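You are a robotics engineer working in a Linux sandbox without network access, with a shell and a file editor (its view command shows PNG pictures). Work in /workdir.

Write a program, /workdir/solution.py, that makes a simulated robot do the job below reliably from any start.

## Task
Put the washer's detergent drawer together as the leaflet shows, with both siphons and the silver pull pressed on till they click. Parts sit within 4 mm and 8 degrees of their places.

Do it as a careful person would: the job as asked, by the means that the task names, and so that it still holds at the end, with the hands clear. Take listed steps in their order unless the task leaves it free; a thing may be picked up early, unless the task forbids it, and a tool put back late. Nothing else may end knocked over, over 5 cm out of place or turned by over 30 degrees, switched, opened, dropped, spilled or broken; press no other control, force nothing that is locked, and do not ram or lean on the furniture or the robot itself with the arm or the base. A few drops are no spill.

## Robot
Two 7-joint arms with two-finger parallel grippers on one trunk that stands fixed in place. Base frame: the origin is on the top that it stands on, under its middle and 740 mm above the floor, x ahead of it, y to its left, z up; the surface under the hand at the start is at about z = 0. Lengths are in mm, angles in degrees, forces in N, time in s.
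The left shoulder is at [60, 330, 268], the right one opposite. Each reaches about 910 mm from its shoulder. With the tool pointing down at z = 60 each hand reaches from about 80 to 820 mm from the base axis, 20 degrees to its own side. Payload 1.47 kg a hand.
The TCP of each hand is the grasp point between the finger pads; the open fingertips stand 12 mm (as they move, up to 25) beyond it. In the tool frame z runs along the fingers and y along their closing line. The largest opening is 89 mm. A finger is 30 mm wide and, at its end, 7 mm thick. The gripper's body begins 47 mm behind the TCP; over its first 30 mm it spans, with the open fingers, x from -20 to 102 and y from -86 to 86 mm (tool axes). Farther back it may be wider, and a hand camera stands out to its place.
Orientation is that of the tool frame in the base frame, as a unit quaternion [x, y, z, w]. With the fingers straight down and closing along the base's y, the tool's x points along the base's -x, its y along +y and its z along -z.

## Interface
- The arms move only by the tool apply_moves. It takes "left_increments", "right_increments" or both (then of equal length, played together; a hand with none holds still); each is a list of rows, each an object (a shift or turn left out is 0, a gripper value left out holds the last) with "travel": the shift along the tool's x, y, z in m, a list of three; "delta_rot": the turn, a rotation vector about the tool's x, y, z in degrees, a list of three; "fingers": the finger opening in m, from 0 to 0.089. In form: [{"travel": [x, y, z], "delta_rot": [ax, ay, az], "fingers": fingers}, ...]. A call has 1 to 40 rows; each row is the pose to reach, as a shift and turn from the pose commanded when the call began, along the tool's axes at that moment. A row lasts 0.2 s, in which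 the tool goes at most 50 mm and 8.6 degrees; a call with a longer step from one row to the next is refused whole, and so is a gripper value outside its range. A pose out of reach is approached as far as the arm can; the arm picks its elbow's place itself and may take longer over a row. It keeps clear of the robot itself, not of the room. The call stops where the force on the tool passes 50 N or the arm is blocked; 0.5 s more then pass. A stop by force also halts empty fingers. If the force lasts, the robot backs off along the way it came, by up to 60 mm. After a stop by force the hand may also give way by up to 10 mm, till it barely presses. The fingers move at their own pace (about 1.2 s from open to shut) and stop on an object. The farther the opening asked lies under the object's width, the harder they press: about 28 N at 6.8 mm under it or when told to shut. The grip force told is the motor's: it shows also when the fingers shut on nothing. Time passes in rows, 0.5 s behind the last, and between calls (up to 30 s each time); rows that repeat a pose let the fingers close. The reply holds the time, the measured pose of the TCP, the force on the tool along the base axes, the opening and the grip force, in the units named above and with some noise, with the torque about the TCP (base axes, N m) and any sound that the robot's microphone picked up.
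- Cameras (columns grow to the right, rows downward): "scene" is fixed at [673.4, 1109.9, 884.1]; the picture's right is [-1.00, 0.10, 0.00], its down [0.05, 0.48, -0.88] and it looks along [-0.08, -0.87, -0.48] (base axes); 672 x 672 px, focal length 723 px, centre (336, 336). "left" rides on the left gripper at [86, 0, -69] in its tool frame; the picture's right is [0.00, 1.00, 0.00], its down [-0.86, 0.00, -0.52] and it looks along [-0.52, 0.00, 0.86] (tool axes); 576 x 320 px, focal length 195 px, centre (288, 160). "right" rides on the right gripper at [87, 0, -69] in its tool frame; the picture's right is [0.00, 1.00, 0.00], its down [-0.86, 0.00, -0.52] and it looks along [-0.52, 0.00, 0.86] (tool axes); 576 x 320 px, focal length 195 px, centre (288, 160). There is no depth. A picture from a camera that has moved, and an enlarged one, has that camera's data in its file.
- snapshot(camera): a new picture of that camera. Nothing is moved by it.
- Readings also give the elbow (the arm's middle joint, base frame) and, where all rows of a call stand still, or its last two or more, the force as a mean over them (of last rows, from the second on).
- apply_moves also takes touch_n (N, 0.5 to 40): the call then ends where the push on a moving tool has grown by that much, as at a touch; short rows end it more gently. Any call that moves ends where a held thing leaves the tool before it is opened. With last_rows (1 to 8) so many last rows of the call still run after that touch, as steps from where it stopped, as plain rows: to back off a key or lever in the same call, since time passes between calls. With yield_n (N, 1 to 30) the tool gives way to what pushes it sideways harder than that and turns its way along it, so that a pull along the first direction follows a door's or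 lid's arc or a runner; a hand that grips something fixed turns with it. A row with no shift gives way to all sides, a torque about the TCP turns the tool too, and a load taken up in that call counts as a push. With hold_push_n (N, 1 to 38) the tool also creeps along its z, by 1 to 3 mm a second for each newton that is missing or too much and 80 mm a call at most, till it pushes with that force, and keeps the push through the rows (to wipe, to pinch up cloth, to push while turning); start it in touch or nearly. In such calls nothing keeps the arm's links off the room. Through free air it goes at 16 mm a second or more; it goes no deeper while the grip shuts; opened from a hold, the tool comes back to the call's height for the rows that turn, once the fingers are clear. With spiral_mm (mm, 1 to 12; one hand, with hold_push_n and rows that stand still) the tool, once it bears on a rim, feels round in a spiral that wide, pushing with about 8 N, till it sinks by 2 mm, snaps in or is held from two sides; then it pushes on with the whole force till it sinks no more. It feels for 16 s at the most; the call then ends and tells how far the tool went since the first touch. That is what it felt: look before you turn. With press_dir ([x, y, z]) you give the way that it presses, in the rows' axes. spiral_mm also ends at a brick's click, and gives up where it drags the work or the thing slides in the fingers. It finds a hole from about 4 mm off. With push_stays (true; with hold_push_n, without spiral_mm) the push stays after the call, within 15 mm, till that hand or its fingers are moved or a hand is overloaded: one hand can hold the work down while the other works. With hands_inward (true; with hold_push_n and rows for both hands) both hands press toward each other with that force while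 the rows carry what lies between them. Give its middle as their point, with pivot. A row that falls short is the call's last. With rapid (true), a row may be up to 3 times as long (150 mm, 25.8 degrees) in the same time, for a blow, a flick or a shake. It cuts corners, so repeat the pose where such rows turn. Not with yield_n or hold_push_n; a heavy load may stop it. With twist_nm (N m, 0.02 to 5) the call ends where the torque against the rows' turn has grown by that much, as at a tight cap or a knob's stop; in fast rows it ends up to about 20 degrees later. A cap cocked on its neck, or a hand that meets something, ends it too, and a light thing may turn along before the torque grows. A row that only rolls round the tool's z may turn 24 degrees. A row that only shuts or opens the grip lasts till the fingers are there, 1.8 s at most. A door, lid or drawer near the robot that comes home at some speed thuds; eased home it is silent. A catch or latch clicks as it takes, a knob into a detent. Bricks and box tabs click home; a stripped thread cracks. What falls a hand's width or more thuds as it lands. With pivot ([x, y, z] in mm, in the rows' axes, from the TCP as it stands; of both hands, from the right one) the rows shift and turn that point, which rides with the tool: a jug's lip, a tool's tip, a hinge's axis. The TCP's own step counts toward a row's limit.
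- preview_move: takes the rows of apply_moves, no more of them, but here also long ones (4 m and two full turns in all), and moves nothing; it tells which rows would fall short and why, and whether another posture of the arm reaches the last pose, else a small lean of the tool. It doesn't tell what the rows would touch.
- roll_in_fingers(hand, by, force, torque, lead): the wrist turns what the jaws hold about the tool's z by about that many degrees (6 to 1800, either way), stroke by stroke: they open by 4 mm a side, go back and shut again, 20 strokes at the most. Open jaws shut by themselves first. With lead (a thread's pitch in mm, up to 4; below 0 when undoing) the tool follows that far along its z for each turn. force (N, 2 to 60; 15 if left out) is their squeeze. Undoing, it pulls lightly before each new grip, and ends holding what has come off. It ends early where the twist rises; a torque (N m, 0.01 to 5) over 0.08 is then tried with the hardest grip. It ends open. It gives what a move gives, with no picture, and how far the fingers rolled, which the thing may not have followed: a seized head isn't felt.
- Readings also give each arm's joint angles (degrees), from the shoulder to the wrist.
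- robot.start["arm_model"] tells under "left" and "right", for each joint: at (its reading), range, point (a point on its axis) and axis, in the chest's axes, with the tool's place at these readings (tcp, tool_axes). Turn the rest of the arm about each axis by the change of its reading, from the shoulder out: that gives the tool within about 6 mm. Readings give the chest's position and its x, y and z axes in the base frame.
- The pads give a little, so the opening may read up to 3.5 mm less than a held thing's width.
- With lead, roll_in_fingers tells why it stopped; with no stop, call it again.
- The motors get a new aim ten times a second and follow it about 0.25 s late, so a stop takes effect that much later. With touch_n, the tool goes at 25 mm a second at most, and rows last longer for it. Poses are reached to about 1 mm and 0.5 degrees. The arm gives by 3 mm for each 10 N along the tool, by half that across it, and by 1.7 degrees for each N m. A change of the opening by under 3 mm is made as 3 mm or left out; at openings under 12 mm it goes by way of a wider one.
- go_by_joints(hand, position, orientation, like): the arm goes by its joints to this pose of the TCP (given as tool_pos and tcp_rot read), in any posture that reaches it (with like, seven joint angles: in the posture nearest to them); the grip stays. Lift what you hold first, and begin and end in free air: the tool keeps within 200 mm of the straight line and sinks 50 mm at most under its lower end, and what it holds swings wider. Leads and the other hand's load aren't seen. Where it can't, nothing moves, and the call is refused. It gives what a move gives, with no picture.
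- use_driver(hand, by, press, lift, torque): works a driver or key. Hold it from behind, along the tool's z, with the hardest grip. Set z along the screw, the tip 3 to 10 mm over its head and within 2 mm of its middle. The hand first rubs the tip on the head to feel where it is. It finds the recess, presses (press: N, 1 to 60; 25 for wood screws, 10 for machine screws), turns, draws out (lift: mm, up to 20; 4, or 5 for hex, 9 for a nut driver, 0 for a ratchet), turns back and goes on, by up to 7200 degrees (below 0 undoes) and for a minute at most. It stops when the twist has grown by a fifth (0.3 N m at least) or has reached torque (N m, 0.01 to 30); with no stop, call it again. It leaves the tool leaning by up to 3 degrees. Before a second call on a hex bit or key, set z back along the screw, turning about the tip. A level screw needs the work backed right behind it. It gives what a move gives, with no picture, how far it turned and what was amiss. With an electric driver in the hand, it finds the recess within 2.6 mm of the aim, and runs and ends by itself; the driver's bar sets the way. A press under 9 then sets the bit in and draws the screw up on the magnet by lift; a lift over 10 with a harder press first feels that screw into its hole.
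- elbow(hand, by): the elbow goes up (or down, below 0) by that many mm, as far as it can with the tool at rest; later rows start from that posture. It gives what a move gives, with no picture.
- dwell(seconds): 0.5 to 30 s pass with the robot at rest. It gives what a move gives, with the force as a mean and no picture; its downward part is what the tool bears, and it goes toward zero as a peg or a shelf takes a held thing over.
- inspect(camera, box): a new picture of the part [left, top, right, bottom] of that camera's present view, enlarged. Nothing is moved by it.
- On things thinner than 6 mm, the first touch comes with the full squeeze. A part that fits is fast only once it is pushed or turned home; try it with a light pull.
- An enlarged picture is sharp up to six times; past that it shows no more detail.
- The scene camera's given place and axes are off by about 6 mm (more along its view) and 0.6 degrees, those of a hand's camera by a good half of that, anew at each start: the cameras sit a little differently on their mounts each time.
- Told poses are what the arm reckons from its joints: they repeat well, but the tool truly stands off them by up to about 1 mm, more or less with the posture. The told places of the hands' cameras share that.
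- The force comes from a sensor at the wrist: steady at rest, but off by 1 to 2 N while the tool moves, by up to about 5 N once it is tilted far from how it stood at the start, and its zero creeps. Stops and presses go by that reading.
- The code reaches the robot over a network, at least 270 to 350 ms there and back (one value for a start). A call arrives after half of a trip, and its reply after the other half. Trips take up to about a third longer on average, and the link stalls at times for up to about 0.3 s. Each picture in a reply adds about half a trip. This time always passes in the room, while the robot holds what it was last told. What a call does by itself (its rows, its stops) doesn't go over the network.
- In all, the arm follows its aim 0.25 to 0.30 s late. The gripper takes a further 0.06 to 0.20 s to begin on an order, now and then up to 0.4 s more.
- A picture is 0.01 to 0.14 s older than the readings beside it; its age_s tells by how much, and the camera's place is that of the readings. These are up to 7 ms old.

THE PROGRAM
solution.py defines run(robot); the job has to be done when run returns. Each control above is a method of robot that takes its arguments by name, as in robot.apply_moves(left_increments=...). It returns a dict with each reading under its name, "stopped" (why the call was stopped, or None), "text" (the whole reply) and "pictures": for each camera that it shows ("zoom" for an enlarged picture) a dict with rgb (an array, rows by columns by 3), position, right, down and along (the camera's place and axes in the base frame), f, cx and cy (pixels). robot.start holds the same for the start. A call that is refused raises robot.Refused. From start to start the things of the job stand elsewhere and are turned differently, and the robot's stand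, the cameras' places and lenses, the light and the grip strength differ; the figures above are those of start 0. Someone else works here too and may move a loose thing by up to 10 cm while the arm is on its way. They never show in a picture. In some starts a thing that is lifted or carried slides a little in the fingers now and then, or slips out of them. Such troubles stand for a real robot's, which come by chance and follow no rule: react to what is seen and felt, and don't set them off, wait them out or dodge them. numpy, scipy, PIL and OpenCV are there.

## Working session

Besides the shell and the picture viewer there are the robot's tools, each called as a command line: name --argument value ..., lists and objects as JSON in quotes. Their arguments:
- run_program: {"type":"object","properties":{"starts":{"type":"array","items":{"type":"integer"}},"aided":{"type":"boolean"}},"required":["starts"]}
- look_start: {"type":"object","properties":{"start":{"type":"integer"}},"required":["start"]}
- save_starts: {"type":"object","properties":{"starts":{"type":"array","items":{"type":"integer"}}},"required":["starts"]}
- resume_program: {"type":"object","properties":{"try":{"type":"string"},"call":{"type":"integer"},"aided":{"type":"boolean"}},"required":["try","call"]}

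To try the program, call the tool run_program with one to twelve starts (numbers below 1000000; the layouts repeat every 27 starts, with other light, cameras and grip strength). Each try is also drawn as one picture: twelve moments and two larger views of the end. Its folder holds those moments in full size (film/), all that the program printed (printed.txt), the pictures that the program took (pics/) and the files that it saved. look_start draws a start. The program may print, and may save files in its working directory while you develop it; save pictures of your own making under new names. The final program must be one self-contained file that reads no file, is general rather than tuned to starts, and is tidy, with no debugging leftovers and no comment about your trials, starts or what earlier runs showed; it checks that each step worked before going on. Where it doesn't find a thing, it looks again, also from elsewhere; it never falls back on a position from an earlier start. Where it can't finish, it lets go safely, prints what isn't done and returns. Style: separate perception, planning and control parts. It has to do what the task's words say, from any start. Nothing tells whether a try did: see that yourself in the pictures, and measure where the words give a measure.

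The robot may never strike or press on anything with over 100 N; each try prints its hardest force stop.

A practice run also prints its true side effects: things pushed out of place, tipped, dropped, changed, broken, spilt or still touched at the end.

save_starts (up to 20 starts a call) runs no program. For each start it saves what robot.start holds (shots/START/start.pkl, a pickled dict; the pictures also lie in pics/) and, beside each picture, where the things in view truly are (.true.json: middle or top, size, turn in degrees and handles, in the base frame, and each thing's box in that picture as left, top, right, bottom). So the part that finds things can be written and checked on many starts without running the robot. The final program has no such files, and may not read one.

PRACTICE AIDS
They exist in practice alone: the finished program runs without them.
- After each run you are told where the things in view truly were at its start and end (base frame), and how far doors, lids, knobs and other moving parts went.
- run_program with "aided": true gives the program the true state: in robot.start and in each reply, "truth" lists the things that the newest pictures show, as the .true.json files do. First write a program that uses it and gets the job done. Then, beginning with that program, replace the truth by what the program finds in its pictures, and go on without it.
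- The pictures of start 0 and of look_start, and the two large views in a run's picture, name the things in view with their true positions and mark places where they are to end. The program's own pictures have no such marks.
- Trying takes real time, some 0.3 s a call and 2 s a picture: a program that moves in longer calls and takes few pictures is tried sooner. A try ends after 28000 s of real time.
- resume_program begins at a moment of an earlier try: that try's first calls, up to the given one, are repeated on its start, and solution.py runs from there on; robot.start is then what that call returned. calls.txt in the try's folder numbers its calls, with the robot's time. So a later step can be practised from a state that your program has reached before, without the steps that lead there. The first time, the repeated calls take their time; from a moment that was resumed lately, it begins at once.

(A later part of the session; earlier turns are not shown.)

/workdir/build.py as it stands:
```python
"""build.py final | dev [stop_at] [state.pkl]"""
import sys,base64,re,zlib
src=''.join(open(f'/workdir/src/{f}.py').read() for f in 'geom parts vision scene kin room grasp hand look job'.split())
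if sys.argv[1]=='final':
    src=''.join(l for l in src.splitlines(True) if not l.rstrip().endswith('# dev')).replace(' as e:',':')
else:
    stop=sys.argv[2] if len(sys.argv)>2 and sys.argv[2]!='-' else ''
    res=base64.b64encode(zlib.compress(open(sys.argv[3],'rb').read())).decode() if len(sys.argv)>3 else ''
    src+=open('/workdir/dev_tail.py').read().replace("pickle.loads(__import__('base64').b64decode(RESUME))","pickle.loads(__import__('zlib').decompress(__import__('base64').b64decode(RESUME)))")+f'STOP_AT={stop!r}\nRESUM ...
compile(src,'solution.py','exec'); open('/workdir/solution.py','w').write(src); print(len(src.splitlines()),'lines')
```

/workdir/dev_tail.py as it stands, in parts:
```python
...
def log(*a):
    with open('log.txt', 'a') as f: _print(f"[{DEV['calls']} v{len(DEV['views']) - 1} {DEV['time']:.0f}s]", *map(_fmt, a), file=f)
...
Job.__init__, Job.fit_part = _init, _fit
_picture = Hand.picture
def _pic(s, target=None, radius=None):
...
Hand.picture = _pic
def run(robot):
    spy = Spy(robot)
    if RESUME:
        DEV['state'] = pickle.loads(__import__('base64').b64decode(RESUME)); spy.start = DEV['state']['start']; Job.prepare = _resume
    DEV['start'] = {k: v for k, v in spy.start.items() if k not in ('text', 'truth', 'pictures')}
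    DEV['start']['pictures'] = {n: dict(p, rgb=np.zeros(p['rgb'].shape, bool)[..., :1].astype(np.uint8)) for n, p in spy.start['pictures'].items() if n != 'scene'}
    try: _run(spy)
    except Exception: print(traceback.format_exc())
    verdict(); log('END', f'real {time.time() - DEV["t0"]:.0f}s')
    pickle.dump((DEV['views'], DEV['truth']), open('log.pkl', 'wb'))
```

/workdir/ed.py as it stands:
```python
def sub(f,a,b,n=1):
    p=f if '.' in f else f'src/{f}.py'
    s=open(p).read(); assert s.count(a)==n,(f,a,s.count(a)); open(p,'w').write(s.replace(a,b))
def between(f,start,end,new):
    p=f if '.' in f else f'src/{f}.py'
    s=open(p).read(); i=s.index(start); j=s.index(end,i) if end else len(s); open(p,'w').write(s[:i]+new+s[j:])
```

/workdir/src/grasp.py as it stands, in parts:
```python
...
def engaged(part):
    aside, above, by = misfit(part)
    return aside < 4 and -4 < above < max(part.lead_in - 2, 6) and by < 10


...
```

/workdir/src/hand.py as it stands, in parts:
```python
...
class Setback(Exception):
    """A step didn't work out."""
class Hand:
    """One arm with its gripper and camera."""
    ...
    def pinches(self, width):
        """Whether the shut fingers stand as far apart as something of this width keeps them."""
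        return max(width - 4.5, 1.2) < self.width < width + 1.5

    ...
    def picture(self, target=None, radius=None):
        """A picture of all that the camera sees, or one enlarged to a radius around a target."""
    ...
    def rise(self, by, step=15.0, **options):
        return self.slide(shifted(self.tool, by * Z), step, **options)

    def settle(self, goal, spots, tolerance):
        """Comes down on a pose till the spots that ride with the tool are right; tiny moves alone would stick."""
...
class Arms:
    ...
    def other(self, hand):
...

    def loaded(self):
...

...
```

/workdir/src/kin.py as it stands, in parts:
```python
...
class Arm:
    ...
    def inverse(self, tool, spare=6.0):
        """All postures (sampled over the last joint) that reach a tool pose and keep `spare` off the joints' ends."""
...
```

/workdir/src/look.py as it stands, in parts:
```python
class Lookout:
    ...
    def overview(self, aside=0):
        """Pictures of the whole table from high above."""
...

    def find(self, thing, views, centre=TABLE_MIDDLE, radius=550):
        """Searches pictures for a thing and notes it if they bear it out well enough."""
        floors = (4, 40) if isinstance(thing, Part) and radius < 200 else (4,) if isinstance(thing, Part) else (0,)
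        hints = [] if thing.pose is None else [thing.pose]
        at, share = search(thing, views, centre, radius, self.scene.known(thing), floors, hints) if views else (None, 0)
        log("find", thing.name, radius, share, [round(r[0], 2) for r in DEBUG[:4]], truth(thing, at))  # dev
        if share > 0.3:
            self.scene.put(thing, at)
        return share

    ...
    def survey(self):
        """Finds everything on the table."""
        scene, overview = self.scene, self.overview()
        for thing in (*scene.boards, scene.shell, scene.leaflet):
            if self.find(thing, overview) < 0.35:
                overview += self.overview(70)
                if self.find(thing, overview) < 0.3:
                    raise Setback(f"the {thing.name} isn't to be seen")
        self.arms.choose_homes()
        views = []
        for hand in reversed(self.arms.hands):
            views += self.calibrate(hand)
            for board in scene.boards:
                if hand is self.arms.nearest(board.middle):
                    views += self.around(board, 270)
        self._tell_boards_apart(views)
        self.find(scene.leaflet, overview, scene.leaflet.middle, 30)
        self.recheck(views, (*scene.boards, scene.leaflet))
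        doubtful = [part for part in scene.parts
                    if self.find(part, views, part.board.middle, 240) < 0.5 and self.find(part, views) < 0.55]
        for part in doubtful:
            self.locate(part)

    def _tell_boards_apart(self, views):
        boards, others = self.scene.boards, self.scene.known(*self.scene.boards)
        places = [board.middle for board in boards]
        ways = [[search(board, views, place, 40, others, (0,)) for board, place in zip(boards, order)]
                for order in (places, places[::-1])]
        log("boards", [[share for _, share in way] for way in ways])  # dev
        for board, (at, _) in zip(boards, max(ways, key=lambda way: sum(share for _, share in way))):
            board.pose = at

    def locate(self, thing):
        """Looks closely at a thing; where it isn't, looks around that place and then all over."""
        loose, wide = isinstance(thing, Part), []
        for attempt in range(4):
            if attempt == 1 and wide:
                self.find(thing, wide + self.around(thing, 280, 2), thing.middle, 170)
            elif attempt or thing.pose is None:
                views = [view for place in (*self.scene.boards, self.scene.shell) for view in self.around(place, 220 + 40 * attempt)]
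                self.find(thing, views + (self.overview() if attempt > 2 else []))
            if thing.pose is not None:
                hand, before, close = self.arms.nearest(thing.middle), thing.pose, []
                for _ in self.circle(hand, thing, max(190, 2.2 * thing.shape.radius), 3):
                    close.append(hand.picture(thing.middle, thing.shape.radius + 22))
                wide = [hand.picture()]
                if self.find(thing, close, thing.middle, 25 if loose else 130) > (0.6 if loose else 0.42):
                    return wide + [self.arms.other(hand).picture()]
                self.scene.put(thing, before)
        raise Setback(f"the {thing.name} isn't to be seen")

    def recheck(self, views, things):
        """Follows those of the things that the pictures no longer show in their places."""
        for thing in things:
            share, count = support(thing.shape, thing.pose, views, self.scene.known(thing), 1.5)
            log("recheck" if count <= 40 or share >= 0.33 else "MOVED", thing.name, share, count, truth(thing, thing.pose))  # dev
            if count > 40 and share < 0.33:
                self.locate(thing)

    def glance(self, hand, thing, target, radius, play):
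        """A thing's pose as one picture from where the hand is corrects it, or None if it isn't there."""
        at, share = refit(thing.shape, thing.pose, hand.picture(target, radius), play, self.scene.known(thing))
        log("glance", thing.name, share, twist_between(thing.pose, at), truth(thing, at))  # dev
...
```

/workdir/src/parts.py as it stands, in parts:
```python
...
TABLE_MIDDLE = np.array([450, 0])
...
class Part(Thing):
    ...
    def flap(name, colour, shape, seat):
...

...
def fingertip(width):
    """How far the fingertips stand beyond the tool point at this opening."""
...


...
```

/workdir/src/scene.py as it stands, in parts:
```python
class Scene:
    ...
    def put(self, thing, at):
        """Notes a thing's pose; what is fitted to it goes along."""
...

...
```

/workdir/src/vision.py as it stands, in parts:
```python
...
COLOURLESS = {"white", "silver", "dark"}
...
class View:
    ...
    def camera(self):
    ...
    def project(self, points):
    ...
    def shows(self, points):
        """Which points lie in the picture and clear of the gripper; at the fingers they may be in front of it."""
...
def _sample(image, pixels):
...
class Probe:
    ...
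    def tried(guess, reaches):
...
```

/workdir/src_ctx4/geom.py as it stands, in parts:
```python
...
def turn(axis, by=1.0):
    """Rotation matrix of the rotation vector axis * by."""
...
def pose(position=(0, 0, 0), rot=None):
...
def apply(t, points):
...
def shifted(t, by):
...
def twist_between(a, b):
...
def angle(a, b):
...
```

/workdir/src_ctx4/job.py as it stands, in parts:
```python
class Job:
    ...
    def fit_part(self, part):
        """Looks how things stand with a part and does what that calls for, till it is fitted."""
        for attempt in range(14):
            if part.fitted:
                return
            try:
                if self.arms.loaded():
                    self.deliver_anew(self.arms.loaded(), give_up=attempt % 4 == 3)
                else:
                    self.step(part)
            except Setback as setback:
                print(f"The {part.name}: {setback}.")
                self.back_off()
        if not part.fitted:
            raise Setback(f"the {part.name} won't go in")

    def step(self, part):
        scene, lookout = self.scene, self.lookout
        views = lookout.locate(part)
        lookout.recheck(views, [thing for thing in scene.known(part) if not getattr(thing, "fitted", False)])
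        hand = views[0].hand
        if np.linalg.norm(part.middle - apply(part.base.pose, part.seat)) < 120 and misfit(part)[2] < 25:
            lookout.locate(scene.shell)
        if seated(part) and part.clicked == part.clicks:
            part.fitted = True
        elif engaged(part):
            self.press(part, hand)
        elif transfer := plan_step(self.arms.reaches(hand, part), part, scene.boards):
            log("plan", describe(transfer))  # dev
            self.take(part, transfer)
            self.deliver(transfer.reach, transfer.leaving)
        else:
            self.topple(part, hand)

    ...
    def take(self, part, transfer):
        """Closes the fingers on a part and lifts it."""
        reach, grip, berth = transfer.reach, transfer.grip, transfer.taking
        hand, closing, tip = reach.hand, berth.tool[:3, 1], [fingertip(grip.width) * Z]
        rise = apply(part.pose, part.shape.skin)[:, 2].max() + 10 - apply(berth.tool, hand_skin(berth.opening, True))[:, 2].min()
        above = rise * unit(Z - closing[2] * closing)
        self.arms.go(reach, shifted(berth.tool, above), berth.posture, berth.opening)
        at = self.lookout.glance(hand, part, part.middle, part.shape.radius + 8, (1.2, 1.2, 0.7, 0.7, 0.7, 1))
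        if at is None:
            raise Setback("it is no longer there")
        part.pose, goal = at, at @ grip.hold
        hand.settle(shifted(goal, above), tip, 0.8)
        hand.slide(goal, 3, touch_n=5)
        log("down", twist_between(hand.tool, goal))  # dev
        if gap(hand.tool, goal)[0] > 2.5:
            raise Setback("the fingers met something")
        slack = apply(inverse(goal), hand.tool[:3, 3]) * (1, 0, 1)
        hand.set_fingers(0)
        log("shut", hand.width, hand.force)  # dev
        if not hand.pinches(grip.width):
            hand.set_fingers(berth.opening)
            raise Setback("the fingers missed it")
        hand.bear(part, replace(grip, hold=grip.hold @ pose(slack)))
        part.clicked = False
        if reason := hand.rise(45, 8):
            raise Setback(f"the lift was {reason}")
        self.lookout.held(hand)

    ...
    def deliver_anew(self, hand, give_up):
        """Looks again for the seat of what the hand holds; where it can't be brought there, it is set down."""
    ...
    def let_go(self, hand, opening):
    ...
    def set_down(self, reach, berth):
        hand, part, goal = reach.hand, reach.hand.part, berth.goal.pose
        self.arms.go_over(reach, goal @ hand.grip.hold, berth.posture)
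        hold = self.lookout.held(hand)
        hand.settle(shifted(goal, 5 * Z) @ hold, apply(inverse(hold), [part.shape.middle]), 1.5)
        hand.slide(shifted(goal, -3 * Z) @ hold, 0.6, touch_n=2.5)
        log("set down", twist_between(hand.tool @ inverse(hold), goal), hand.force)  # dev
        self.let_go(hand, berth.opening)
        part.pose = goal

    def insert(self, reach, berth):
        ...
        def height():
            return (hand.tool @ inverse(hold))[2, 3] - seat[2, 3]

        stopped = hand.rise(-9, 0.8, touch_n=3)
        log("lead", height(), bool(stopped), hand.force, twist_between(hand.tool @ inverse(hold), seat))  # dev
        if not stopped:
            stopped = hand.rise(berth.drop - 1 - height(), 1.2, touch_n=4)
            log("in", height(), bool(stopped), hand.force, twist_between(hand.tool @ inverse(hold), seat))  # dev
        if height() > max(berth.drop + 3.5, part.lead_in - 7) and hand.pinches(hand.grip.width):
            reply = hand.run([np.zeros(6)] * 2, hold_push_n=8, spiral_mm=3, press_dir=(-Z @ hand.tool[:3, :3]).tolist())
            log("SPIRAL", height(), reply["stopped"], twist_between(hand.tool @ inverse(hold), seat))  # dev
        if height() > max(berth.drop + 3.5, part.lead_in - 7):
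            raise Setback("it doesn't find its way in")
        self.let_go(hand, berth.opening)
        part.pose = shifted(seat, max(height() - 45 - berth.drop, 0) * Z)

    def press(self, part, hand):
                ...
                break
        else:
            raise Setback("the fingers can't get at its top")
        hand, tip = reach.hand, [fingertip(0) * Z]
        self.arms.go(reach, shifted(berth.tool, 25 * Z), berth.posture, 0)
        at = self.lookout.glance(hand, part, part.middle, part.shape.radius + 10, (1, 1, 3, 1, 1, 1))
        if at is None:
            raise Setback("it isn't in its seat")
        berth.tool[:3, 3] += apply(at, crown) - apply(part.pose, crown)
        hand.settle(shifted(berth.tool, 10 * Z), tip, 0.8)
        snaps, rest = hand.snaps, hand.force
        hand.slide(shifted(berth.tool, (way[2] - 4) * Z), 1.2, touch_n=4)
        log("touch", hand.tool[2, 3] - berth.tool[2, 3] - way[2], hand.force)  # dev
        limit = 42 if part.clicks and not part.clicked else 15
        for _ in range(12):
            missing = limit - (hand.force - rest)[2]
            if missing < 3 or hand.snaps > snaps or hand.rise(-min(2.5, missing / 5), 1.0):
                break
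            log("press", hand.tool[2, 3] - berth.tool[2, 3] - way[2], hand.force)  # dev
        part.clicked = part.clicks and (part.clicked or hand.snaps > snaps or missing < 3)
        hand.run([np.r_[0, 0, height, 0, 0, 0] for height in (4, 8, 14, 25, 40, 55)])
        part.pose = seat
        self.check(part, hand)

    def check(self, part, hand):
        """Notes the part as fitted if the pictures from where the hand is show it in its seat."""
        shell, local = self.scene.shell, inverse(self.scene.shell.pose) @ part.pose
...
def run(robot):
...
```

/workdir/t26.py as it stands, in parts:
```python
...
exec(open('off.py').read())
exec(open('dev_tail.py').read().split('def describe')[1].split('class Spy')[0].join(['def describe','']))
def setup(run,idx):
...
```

```bash
cd /workdir && cp -r src src_ctx5 && cat ed.py && cat > e1.py <<'EOF'
exec(open('ed.py').read())
sub('job','''        for attempt in range(14):
            if part.fitted:
                return
            try:
                if self.arms.loaded():
                    self.deliver_anew(self.arms.loaded(), give_up=attempt % 4 == 3)
''','''        for _ in range(16):
            if part.fitted:
                return
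            try:
                if hand := self.arms.loaded():
                    hand.grip.mishaps += 1
                    self.deliver_anew(hand, give_up=hand.grip.mishaps > 2)
''')
sub('job','''        elif engaged(part):
''','''        elif engaged(part) and not part.stuck:
''')
sub('job','''        part.pose, goal = at, at @ grip.hold
''','''        part.pose, goal = at, at @ grip.hold
        part.tried.append(goal)
''')
sub('job','''        slack = apply(''','''        if grip.skims and hand.rise(-10, 0.6, touch_n=2.5):
            hand.rise(fingertip(grip.width) - fingertip(berth.opening) + 1.5)
            log("skim", twist_between(hand.tool, goal), hand.force)  # dev
        slack = apply(''')
sub('job','''        part.clicked = False
        if reason''','''        part.clicked = part.stuck = False
        if reason''')
between('job','''        if height() > max(berth.drop + 3.5, part.lead_in - 7) and hand.pinches''','''        self.let_go(hand, berth.opening)
        part.pose = shifted(seat''','''        entered = max(berth.drop + 3.5, min(part.lead_in - 7, np.inf if part.clicks else 12))
        if height() > entered and part.twins > 2 and hand.pinches(hand.grip.width):
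            reply = hand.run([np.zeros(6)] * 2, hold_push_n=8, spiral_mm=3, press_dir=(-Z @ hand.tool[:3, :3]).tolist())
            log("SPIRAL", height(), reply["stopped"], twist_between(hand.tool @ inverse(hold), seat))  # dev
        if height() > entered or not hand.pinches(hand.grip.width):
            raise Setback("it doesn't find its way in")
''')
sub('job','''        part.clicked = part.clicks and (part.clicked or hand.snaps > snaps or missing < 3)
''','''        proud = hand.tool[2, 3] - berth.tool[2, 3] - way[2] > 3.5
        part.clicked = part.clicks and (part.clicked or hand.snaps > snaps or (missing < 3 and not proud))
        part.stuck = proud and not part.clicks
''')
EOF
python e1.py; grep -n "let_go(hand, berth.opening)" -A2 src/job.py; grep -hE "\] (press|touch) " runs/017_start*/log.txt | awk '{print $4,$5,$NF}' | sed 's/]//' | head -70 | column -c 200
```

```text
def sub(f,a,b,n=1):
    p=f if '.' in f else f'src/{f}.py'
    s=open(p).read(); assert s.count(a)==n,(f,a,s.count(a)); open(p,'w').write(s.replace(a,b))
def between(f,start,end,new):
    p=f if '.' in f else f'src/{f}.py'
    s=open(p).read(); i=s.index(start); j=s.index(end,i) if end else len(s); open(p,'w').write(s[:i]+new+s[j:])
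128:        self.let_go(hand, berth.opening)
129-        part.pose = goal
130-
--
164:        self.let_go(hand, berth.opening)
165-        part.pose = shifted(seat, max(height() - 45 - berth.drop, 0) * Z)
166-bash: column: command not found
```

```bash
cd /workdir && for r in 017_start0 017_start2; do grep -hE "\] (press|touch|CHECK|SOUND|lead|in) " runs/$r/log.txt | cut -c1-130; done | head -120
```

```text
[82 v34 202s] lead 20.54 False [-0.4 0.2 -0.1] [ -0. -0.18 -20.54 -0.19 -0.12 0.17]
[83 v34 205s] in 7.24 False [-0.2 0.5 -0.3] [ 0.2 -0.08 -7.24 -0.19 -0.12 0.17]
[92 v35 223s] touch 1.37 [-0.3 0. 0.3]
[93 v35 225s] press 1.27 [0. 0.2 2.7]
[94 v35 226s] press 1.27 [-2. 1.5 6.9]
[95 v35 228s] press 1.17 [-3. 2.1 9.6]
[96 v35 229s] press 0.87 [-3.8 2.3 12.9]
[97 v35 231s] press 0.67 [-4.6 2.8 15.5]
[98 v35 232s] press 0.67 [-5.1 3.2 18.2]
[99 v35 233s] SOUND heard snap
[99 v35 233s] press -0.03 [-5.7 3.1 20.8]
[102 v37 236s] CHECK pink siphon True [2.11 2.32 1.36]
[161 v56 357s] lead 20.71 False [0.5 0.2 0.8] [ -0.42 0.18 -20.71 -0.29 0.03 0.18]
[162 v56 360s] in 2.91 False [0.4 0.2 0.4] [-0.12 0.28 -2.91 -0.29 0.03 0.18]
[171 v57 376s] touch 3.41 [ 0.4 -0.2 1.3]
[172 v57 377s] press 3.31 [-0.7 -1. 5.1]
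[173 v57 378s] press 3.31 [-0.8 -1.6 7.2]
[174 v57 380s] press 3.21 [-1.7 -1.3 9.7]
[175 v57 381s] press 3.31 [-2.4 -1.6 12.7]
[176 v57 383s] press 3.31 [-2.5 -1.6 15.2]
[177 v57 384s] SOUND heard snap
[177 v57 384s] press 2.41 [-4.5 -3.1 18.1]
[180 v59 386s] CHECK blue siphon True [0.22 0.58 0.83]
[209 v70 433s] lead 21.80 False [ 0.4 -0.6 -0.3] [ 0.05 0.04 -21.8 0.09 0.18 -0.35]
[210 v70 438s] in 0.60 False [-0.7 0.1 2.9] [-0.43 0.64 -0.6 0.18 0.25 -0.35]
[214 v72 442s] CHECK release catch True [0.45 -0.24 0.05]
[242 v83 480s] lead 29.66 False [ 0.1 -0.4 -0.2] [ 0.41 -0.11 -29.66 -0.11 0.18 -0.13]
[243 v83 486s] in -0.14 False [ 0.1 -0.5 -0.2] [ 0.31 0.09 0.14 -0.11 0.18 -0.13]
[247 v85 490s] CHECK orange flap True [0.18 0.00 0.48]
[277 v96 539s] lead 30.28 False [ 1.1 -0.4 1.4] [ -0.3 0.53 -30.28 0.19 0.02 0.06]
[278 v96 545s] in -0.12 False [ 0.5 -0.3 3. ] [ 0.08 -0.09 0.12 0.17 -0.14 0.22]
[282 v98 549s] CHECK teal flap True [0.16 -0.33 0.88]
[310 v109 591s] lead 30.63 False [ 0.8 -0.1 1.3] [ -1.2 0.06 -30.63 0.17 0.34 0.13]
[311 v109 597s] in 0.32 False [-0.3 -0.3 3.5] [-0.4 -0.26 -0.32 0.24 0.25 0.12]
[315 v111 601s] CHECK dark sieve True [0.36 0.11 0.30]
[373 v134 693s] lead 0.70 False [-0.2 -0.6 -0.2] [ 0.32 -0.64 -0.7 -0.3 0.03 0.16]
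[374 v134 694s] in 0.02 False [-1.2 0. 2.6] [ 0.16 -0.36 -0.02 -0.33 -0.2 0.15]
[378 v136 698s] CHECK slotted cover True [0.67 1.27 0.75]
[409 v147 747s] lead 29.89 False [ 0.1 -0.5 -0.1] [ -0.15 -0.21 -29.89 0.14 0.17 -0.07]
[410 v147 753s] in 1.10 False [-0.3 -0.3 2.1] [-0.03 0.45 -1.1 0.3 0.15 -0.07]
[414 v149 756s] CHECK gel cup True [0.24 0.28 0.20]
[454 v162 828s] lead 14.68 False [ 0.6 -0.2 0.2] [ -0.05 -0.22 -14.68 -0.07 -0.17 0.04]
[455 v162 832s] in 0.72 True [ 0.1 -1.1 2.6] [-0.78 -0.95 -0.72 -0.35 0.2 0.04]
[459 v164 835s] CHECK front panel True [0.96 -0.58 2.26]
[512 v185 923s] lead 15.99 False [0.8 0. 0.9] [ 1.7 -0.41 -15.99 0.06 0.04 0.22]
[513 v185 925s] in 10.20 True [ 0.8 -0.2 2. ] [ 1.56 -0.36 -10.2 0.15 0.11 0.22]
[520 v186 938s] touch 7.45 [0.7 0. 1.8]
[521 v186 940s] press 7.35 [0.5 0.4 4.2]
[522 v186 941s] press 6.65 [ 0.2 -0.8 8.2]
[523 v186 942s] SOUND heard snap
[523 v186 942s] press 5.85 [-0.7 -1.9 11. ]
[526 v188 944s] CHECK silver pull True [1.24 1.15 1.04]
[88 v39 222s] lead 20.95 False [-0.1 -0.1 -0.3] [ 0.13 0.32 -20.95 -0.18 -0. -0. ]
[89 v39 225s] in 6.45 False [ 0.5 0.1 -0.4] [-0.07 0.32 -6.45 -0.18 -0. -0. ]
[98 v40 243s] touch 1.57 [-0.1 0. 0.5]
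[99 v40 245s] press 1.47 [-0.5 0.3 3.1]
[100 v40 246s] press 1.37 [-0.6 0.4 8.3]
[101 v40 248s] press 1.27 [-2.1 1.3 12.5]
[102 v40 249s] press 0.87 [-4.3 2.6 18. ]
[103 v40 251s] press 0.67 [-4.6 2.7 21.2]
[104 v40 252s] press 0.67 [-6.7 4.3 25.5]
[105 v40 254s] SOUND heard snap
[105 v40 254s] press 0.17 [-6.9 3.9 28.2]
[108 v42 256s] CHECK pink siphon True [0.22 -0.22 0.72]
[156 v63 343s] lead 20.77 False [-0.2 -0.4 -0.2] [ 0.26 0.23 -20.77 0.22 -0.15 -0.07]
[157 v63 346s] in 6.57 False [ 0. -0.2 -0.4] [ 0.26 0.33 -6.57 0.22 -0.15 -0.07]
[166 v64 363s] touch 0.93 [-0.1 -0.3 0.6]
[167 v64 365s] press 0.83 [ 0.1 -0.4 3.8]
[168 v64 366s] press 1.03 [-1.4 0.6 9. ]
[169 v64 368s] press 0.93 [-1.9 1.1 12.3]
[170 v64 369s] SOUND heard snap
[170 v64 369s] press -0.17 [-3.7 2.6 15.8]
[173 v66 371s] CHECK blue siphon True [0.48 -0.19 0.52]
[234 v85 518s] lead 22.97 False [-0.6 -0.8 -0.3] [ -0.34 -0.63 -22.97 -0.17 0.05 -0.1 ]
[235 v85 520s] in 14.77 False [-0.1 -0.5 -0.1] [ -0.54 -0.43 -14.77 -0.17 0.05 -0.1 ]
[239 v87 524s] CHECK release catch True [0.60 -0.35 1.04]
[271 v98 578s] lead 30.16 False [ 0.3 -0.7 -0.1] [ -0.28 0.43 -30.16 0.14 0.18 0.27]
[272 v98 584s] in -0.14 False [-0.1 -0.3 2. ] [-0.68 0.43 0.14 0.14 0.18 0.27]
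[276 v100 588s] CHECK orange flap True [0.09 -0.59 0.68]
[305 v111 635s] lead 29.69 False [-0.4 0.2 -0.4] [ 0.38 0.51 -29.69 -0. -0.17 0.3 ]
[306 v111 641s] in -0.91 False [-0.3 0.6 -0.3] [-0.22 0.11 0.91 -0. -0.17 0.3 ]
[310 v113 645s] CHECK teal flap True [0.47 -0.60 1.23]
[344 v124 700s] lead 30.35 False [-0.4 0.3 0.2] [ -0.12 0.42 -30.35 -0.03 0.27 0.29]
[345 v124 707s] in -0.55 False [-0.6 0.6 1.1] [-0.63 -0.11 0.55 0.03 0.36 0.39]
[349 v126 710s] CHECK dark sieve True [0.14 -0.58 0.46]
[378 v137 763s] lead 0.28 False [ 0. -0.6 -0.2] [ 0.19 -0.24 -0.28 0.18 -0.25 -0.11]
[379 v137 764s] in -0.23 False [ 0. -0.6 0.3] [-0.38 0.05 0.23 0.16 -0.14 -0.11]
[383 v139 768s] CHECK slotted cover True [0.14 -1.06 0.76]
[415 v150 820s] lead 29.82 False [-0.2 -0.4 -0.4] [ -0. 0.2 -29.82 0.04 -0.2 -0.01]
[416 v150 826s] in 0.62 False [-0.1 -0.7 1.3] [-0.79 0.63 -0.62 0.17 -0.02 -0.01]
[420 v152 830s] CHECK gel cup True [0.05 0.31 0.34]
[460 v165 897s] lead 14.73 False [-0.1 -0.8 0.1] [ -0.38 1. -14.73 0.38 -0.06 0.04]
[461 v165 901s] in 0.03 False [-0.9 -0.8 2.8] [-0.79 0.01 -0.03 0.3 -0.14 -0.07]
[465 v167 904s] CHECK front panel True [0.91 0.68 2.12]
[551 v194 1096s] lead 15.80 False [-0.2 -0.1 -0.1] [ -1.2 -0.65 -15.8 -0.37 0.12 0.08]
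[552 v194 1100s] in 1.37 False [-0.2 0.1 2.4] [-0.31 -0.35 -1.37 -0.25 0.01 0.22]
[560 v195 1119s] touch 1.57 [-0.3 -0.8 0.4]
[561 v195 1120s] press 1.47 [-0.1 -0.9 2.5]
[562 v195 1122s] press 1.17 [-1.4 -0.5 6.4]
[563 v195 1123s] SOUND heard snap
[563 v195 1123s] press 0.07 [-3.5 0.1 8.4]
[566 v197 1125s] CHECK silver pull True [0.25 -1.43 1.62]
```

```bash
cd /workdir && cat > e2.py <<'EOF'
exec(open('ed.py').read())
between('job','''        berth.tool[:3, 3] += apply(at, crown)''','''        hand.run([np.r_[0, 0, height''','''        berth.tool[:3, 3] += apply(at, crown) - apply(part.pose, crown)
        hand.settle(shifted(berth.tool, 10 * Z), tip, 0.8)

        def height():
            return apply(hand.tool, tip)[0, 2] - apply(seat, crown)[2]

        snaps, rest = hand.snaps, hand.force
        hand.rise(-height() - 4, 1.2, touch_n=4)
        log("touch", height(), hand.force)  # dev
        limit = 42 if part.clicks and not part.clicked else 15
        for _ in range(12):
            missing = limit - (hand.force - rest)[2]
            if missing < 3 or hand.snaps > snaps or hand.rise(-min(2.5, missing / 5), 1.0):
                break
            log("press", height(), hand.force)  # dev
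        part.clicked = part.clicks and (part.clicked or hand.snaps > snaps or (missing < 3 and height() < 2))
        part.stuck = not part.clicks and height() > 3.5
''')
sub('job','''        hand.run([np.r_[0, 0, height, 0, 0, 0] for height in (4, 8, 14, 25, 40, 55)])''','''        hand.run([np.r_[0, 0, up, 0, 0, 0] for up in (4, 8, 14, 25, 40, 55)])''')
sub('look','''        doubtful = [part for part in scene.parts
                    if self.find(part, views, part.board.middle, 240) < 0.5 and self.find(part, views) < 0.55]
''','''        plainest_first = sorted(scene.parts, key=lambda part: (part.colour in COLOURLESS, part.colour != "white"))
        doubtful = [part for part in plainest_first
                    if self.find(part, views, part.board.middle, 240) < 0.5 and self.find(part, views, *self.workplace()) < 0.55]
''')
sub('look','''    def _tell_boards_apart''','''    def workplace(self):
        """The places around which a part is most likely to lie, and how far around them."""
        return [thing.middle for thing in (*self.scene.boards, self.scene.shell)], 280

    def _tell_boards_apart''')
sub('look','''                self.find(thing, views + (self.overview() if attempt > 2 else []))
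''','''                if loose and attempt < 3:
                    self.find(thing, views, *self.workplace())
                else:
                    self.find(thing, views + (self.overview() if attempt > 2 else []))
''')
sub('look','''            if count > 40 and share < 0.33:
                self.locate(thing)
''','''            if count > 40 and share < 0.33:
                if isinstance(thing, Part):
                    self.find(thing, views, thing.middle, 130, 0.5)
                else:
                    self.locate(thing)
''')
sub('look','''centre=TABLE_MIDDLE, radius=550):''','''centre=TABLE_MIDDLE, radius=550, enough=0.3):''')
sub('look','''        if share > 0.3:
            self.scene.put(thing, at)
        return share''','''        if share > enough:
            self.scene.put(thing, at)
        return share''')
sub('look','''                    return wide + [self.arms.other(hand).picture()]''','''                    if loose and thing.ribbed and thing.pose[2, 2] < 0.9:
                        thing.pose = right_way_up(thing.shape, thing.pose, close)
                    return wide + [self.arms.other(hand).picture()]''')
s=open('src/scene.py').read()
s+='''

def right_way_up(flap, at, views):
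    """The pose of a flap, or that pose end over end, whichever has the three ribs near its top."""
    heights = np.arange(42.5, 51.5, 0.25)

    def ribs(at, view):
        face = 2.2 * np.sign(apply(inverse(at), view.camera[:3, 3])[1])
        points = apply(at, [(x, face, z) for z in heights for x in range(-9, 10, 3)])
        tones = _sample(view.tones, view.project(points).reshape(len(heights), -1, 2)).mean(axis=(1, 2))
        waves = (np.gradient(tones) * np.exp(2j * np.pi * heights / 3)).reshape(3, -1).sum(axis=1)
        return max((waves * np.exp(-1j * np.angle(waves.sum()))).real.min(), 0) * view.shows(points).all()

    over = at @ pose(2 * flap.middle, turn(Y, 180))
    log("ribs", [[ribs(way, view) for view in views] for way in (at, over)])  # dev
    return max((at, over), key=lambda way: sum(ribs(way, view) for view in views))
'''
open('src/scene.py','w').write(s)
between('dev_tail.py','_picture = Hand.picture','def run(robot):','')
EOF
python e2.py; cat off.py | head -70
```

```text
import pickle,sys,os,time,glob
import numpy as np
np.set_printoptions(precision=2,suppress=True,linewidth=220)
for f in 'geom parts vision scene kin room grasp hand look job'.split():
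    if os.path.exists(f'src/{f}.py'): exec(compile(open(f'src/{f}.py').read(),f'src/{f}.py','exec'))
class FakeRobot:
    def __init__(s,n): s.start=pickle.load(open(f'shots/{n}/start.pkl','rb'))
from PIL import Image, ImageDraw
from mont import mont
class FH:
    def __init__(s,n): s.name=n; s.mount=np.eye(4); s.white=np.float32([0.02,-0.07]); s.part=None
def load(run):
    log,truth=pickle.load(open(f'runs/{run}/log.pkl','rb')); H={n:FH(n) for n in ('left','right')}; V=[]
    for z in log:
        h=H[z['hand']]; h.tool,h.width=z['tool'],z['width']; z['rgb']=cv2.imdecode(z['png'],1)
        v=View(z,h); v.tag=z['tag']; v.truth=z.get('truth'); V.append(v)
    return H,V,truth
TN={'shell':'detergent drawer shell','leaflet':'detergent drawer leaflet','front panel':'drawer front panel','silver pull':'silver drawer pull'}
def tn(t): return TN.get(t.name,t.name)
def overlay(v,items,scale=1,mask=True):
    im=v.rgb.copy()
    if mask: im[~v.clear]=im[~v.clear]//2+np.uint8([0,0,100])
    im=cv2.resize(im,None,fx=scale,fy=scale,interpolation=cv2.INTER_CUBIC)
    for shape,T in items:
        if T is None: continue
        P,t,o,outl,idx=shape.visible_edges(apply(inverse(T),v.camera[:3,3]))
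        for u,ol in zip((v.project(apply(T,P))+.5)*scale-.5,outl):
            if abs(u).max()<5000: cv2.circle(im,tuple(int(x) for x in np.round(u*16)),12,(255,0,0) if ol else (0,255,255),-1,cv2.LINE_AA,4)
    return Image.fromarray(im)

def err(t,at,T):
    c=apply(at,t.shape.middle); tr=T[tn(t)]
    tilt=np.degrees(np.arccos(np.clip(at[2,2],-1,1)))
    dy=(yaw_of(at)-tr['yaw']+180/t.twins)%(360/t.twins)-180/t.twins
    return f"d={np.linalg.norm(c-tr['centre']):5.1f} dz={c[2]-tr['centre'][2]:4.1f} tilt {tilt:4.0f}/{tr['tilt']:3.0f} dyaw {dy:5.1f}"
def whiten(H,V,shell):
    for h in H.values():
        h.white=np.median(np.vstack([v.chroma()[v.silhouette(shell.shape.solids,shell.pose,0)&v.clear] for v in V if v.hand is h and v.tag.startswith('shell')]),axis=0)

def log(*a): print(*a)
def truth(*a): return ''
def load2(run):
    """views of a dev run, each with its own frozen hand"""
    L,T=pickle.load(open(f'runs/{run}/log.pkl','rb')); V=[]
    for z in L:
        h=FH(z['hand']); h.tool,h.width,h.mount,h.white=z['tool'],z['width'],z['mount'],z['white']; z['rgb']=cv2.imdecode(z['png'],1)
        if z['rgb'] is None or z['rgb'].ndim<3: V.append(None); continue
        v=View(z,h); v.truth=z['truth']; v.poses=z['poses']; v.call=z['call']; V.append(v)
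    return V
def scene_at(v):
    sc=Scene()
    for t in (sc.leaflet,*sc.boards,sc.shell,*sc.parts): t.pose=v.poses.get(t.name)
    return sc
def show(V,ids,cols=3,size=500,out='pics/m.png',only=None):
    ims=[]
    for i in ids:
        sc=scene_at(V[i]); ims.append(overlay(V[i],[(t.shape,t.pose) for t in sc.known() if only is None or any(o in t.name for o in only)],mask=False))
    mont(ims,out,cols,size,ids)
```

```bash
cd /workdir && python build.py dev && (python -m pyflakes solution.py 2>&1 | head) ; export OMP_NUM_THREADS=1 OPENBLAS_NUM_THREADS=1; timeout 500 python t26.py 0,3,4,9 3 shell 2>&1 | cut -c1-200 | tail -30
```

```text
2134 lines
python3.13: No module named pyflakes
20 pink siphon tilt 87 [ 587. -252.   16.] 4s None
25 pink siphon tilt 180 [518.  48.  28.] 75s None
20 pink siphon tilt 87 [ 529. -199.   15.] 34s right to [ 724. -266.   19.] cost 44.2 grip 6.9 w48 pick tilt 3 camup False open 54 c6.9 | place tilt 3 open 58 drop 0 c4.8 skims False goal tilt 87
2 orange flap tilt 90 [522.  83.   6.] 2s None
13 orange flap tilt 90 [560.  24.   7.] 10s left to [541. 173.  10.] cost 40.1 grip 8.0 w54 pick tilt 0 camup False open 70 c3.0 | place tilt 0 open 70 drop 0 c3.4 skims True goal tilt 90
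0 orange flap tilt 90 [583. 101.   5.] 1s None
2 teal flap tilt 90 [517. -35.   5.] 13s left to [589. 270.  10.] cost 46.7 grip 8.0 w62 pick tilt 0 camup False open 78 c1.8 | place tilt 0 open 78 drop 0 c4.3 skims True goal tilt 90
25 teal flap tilt 90 [510.  38.   5.] 25s left to [542. 318.  10.] cost 41.6 grip 8.0 w62 pick tilt 8 camup False open 68 c3.7 | place tilt 8 open 78 drop 0 c4.0 skims True goal tilt 90
0 teal flap tilt 90 [633.  87.   5.] 35s left to [ 531. -236.   10.] cost 42.9 grip 7.0 w62 pick tilt 8 camup True open 78 c2.3 | place tilt 8 open 78 drop 0 c4.6 skims True goal tilt 90
```

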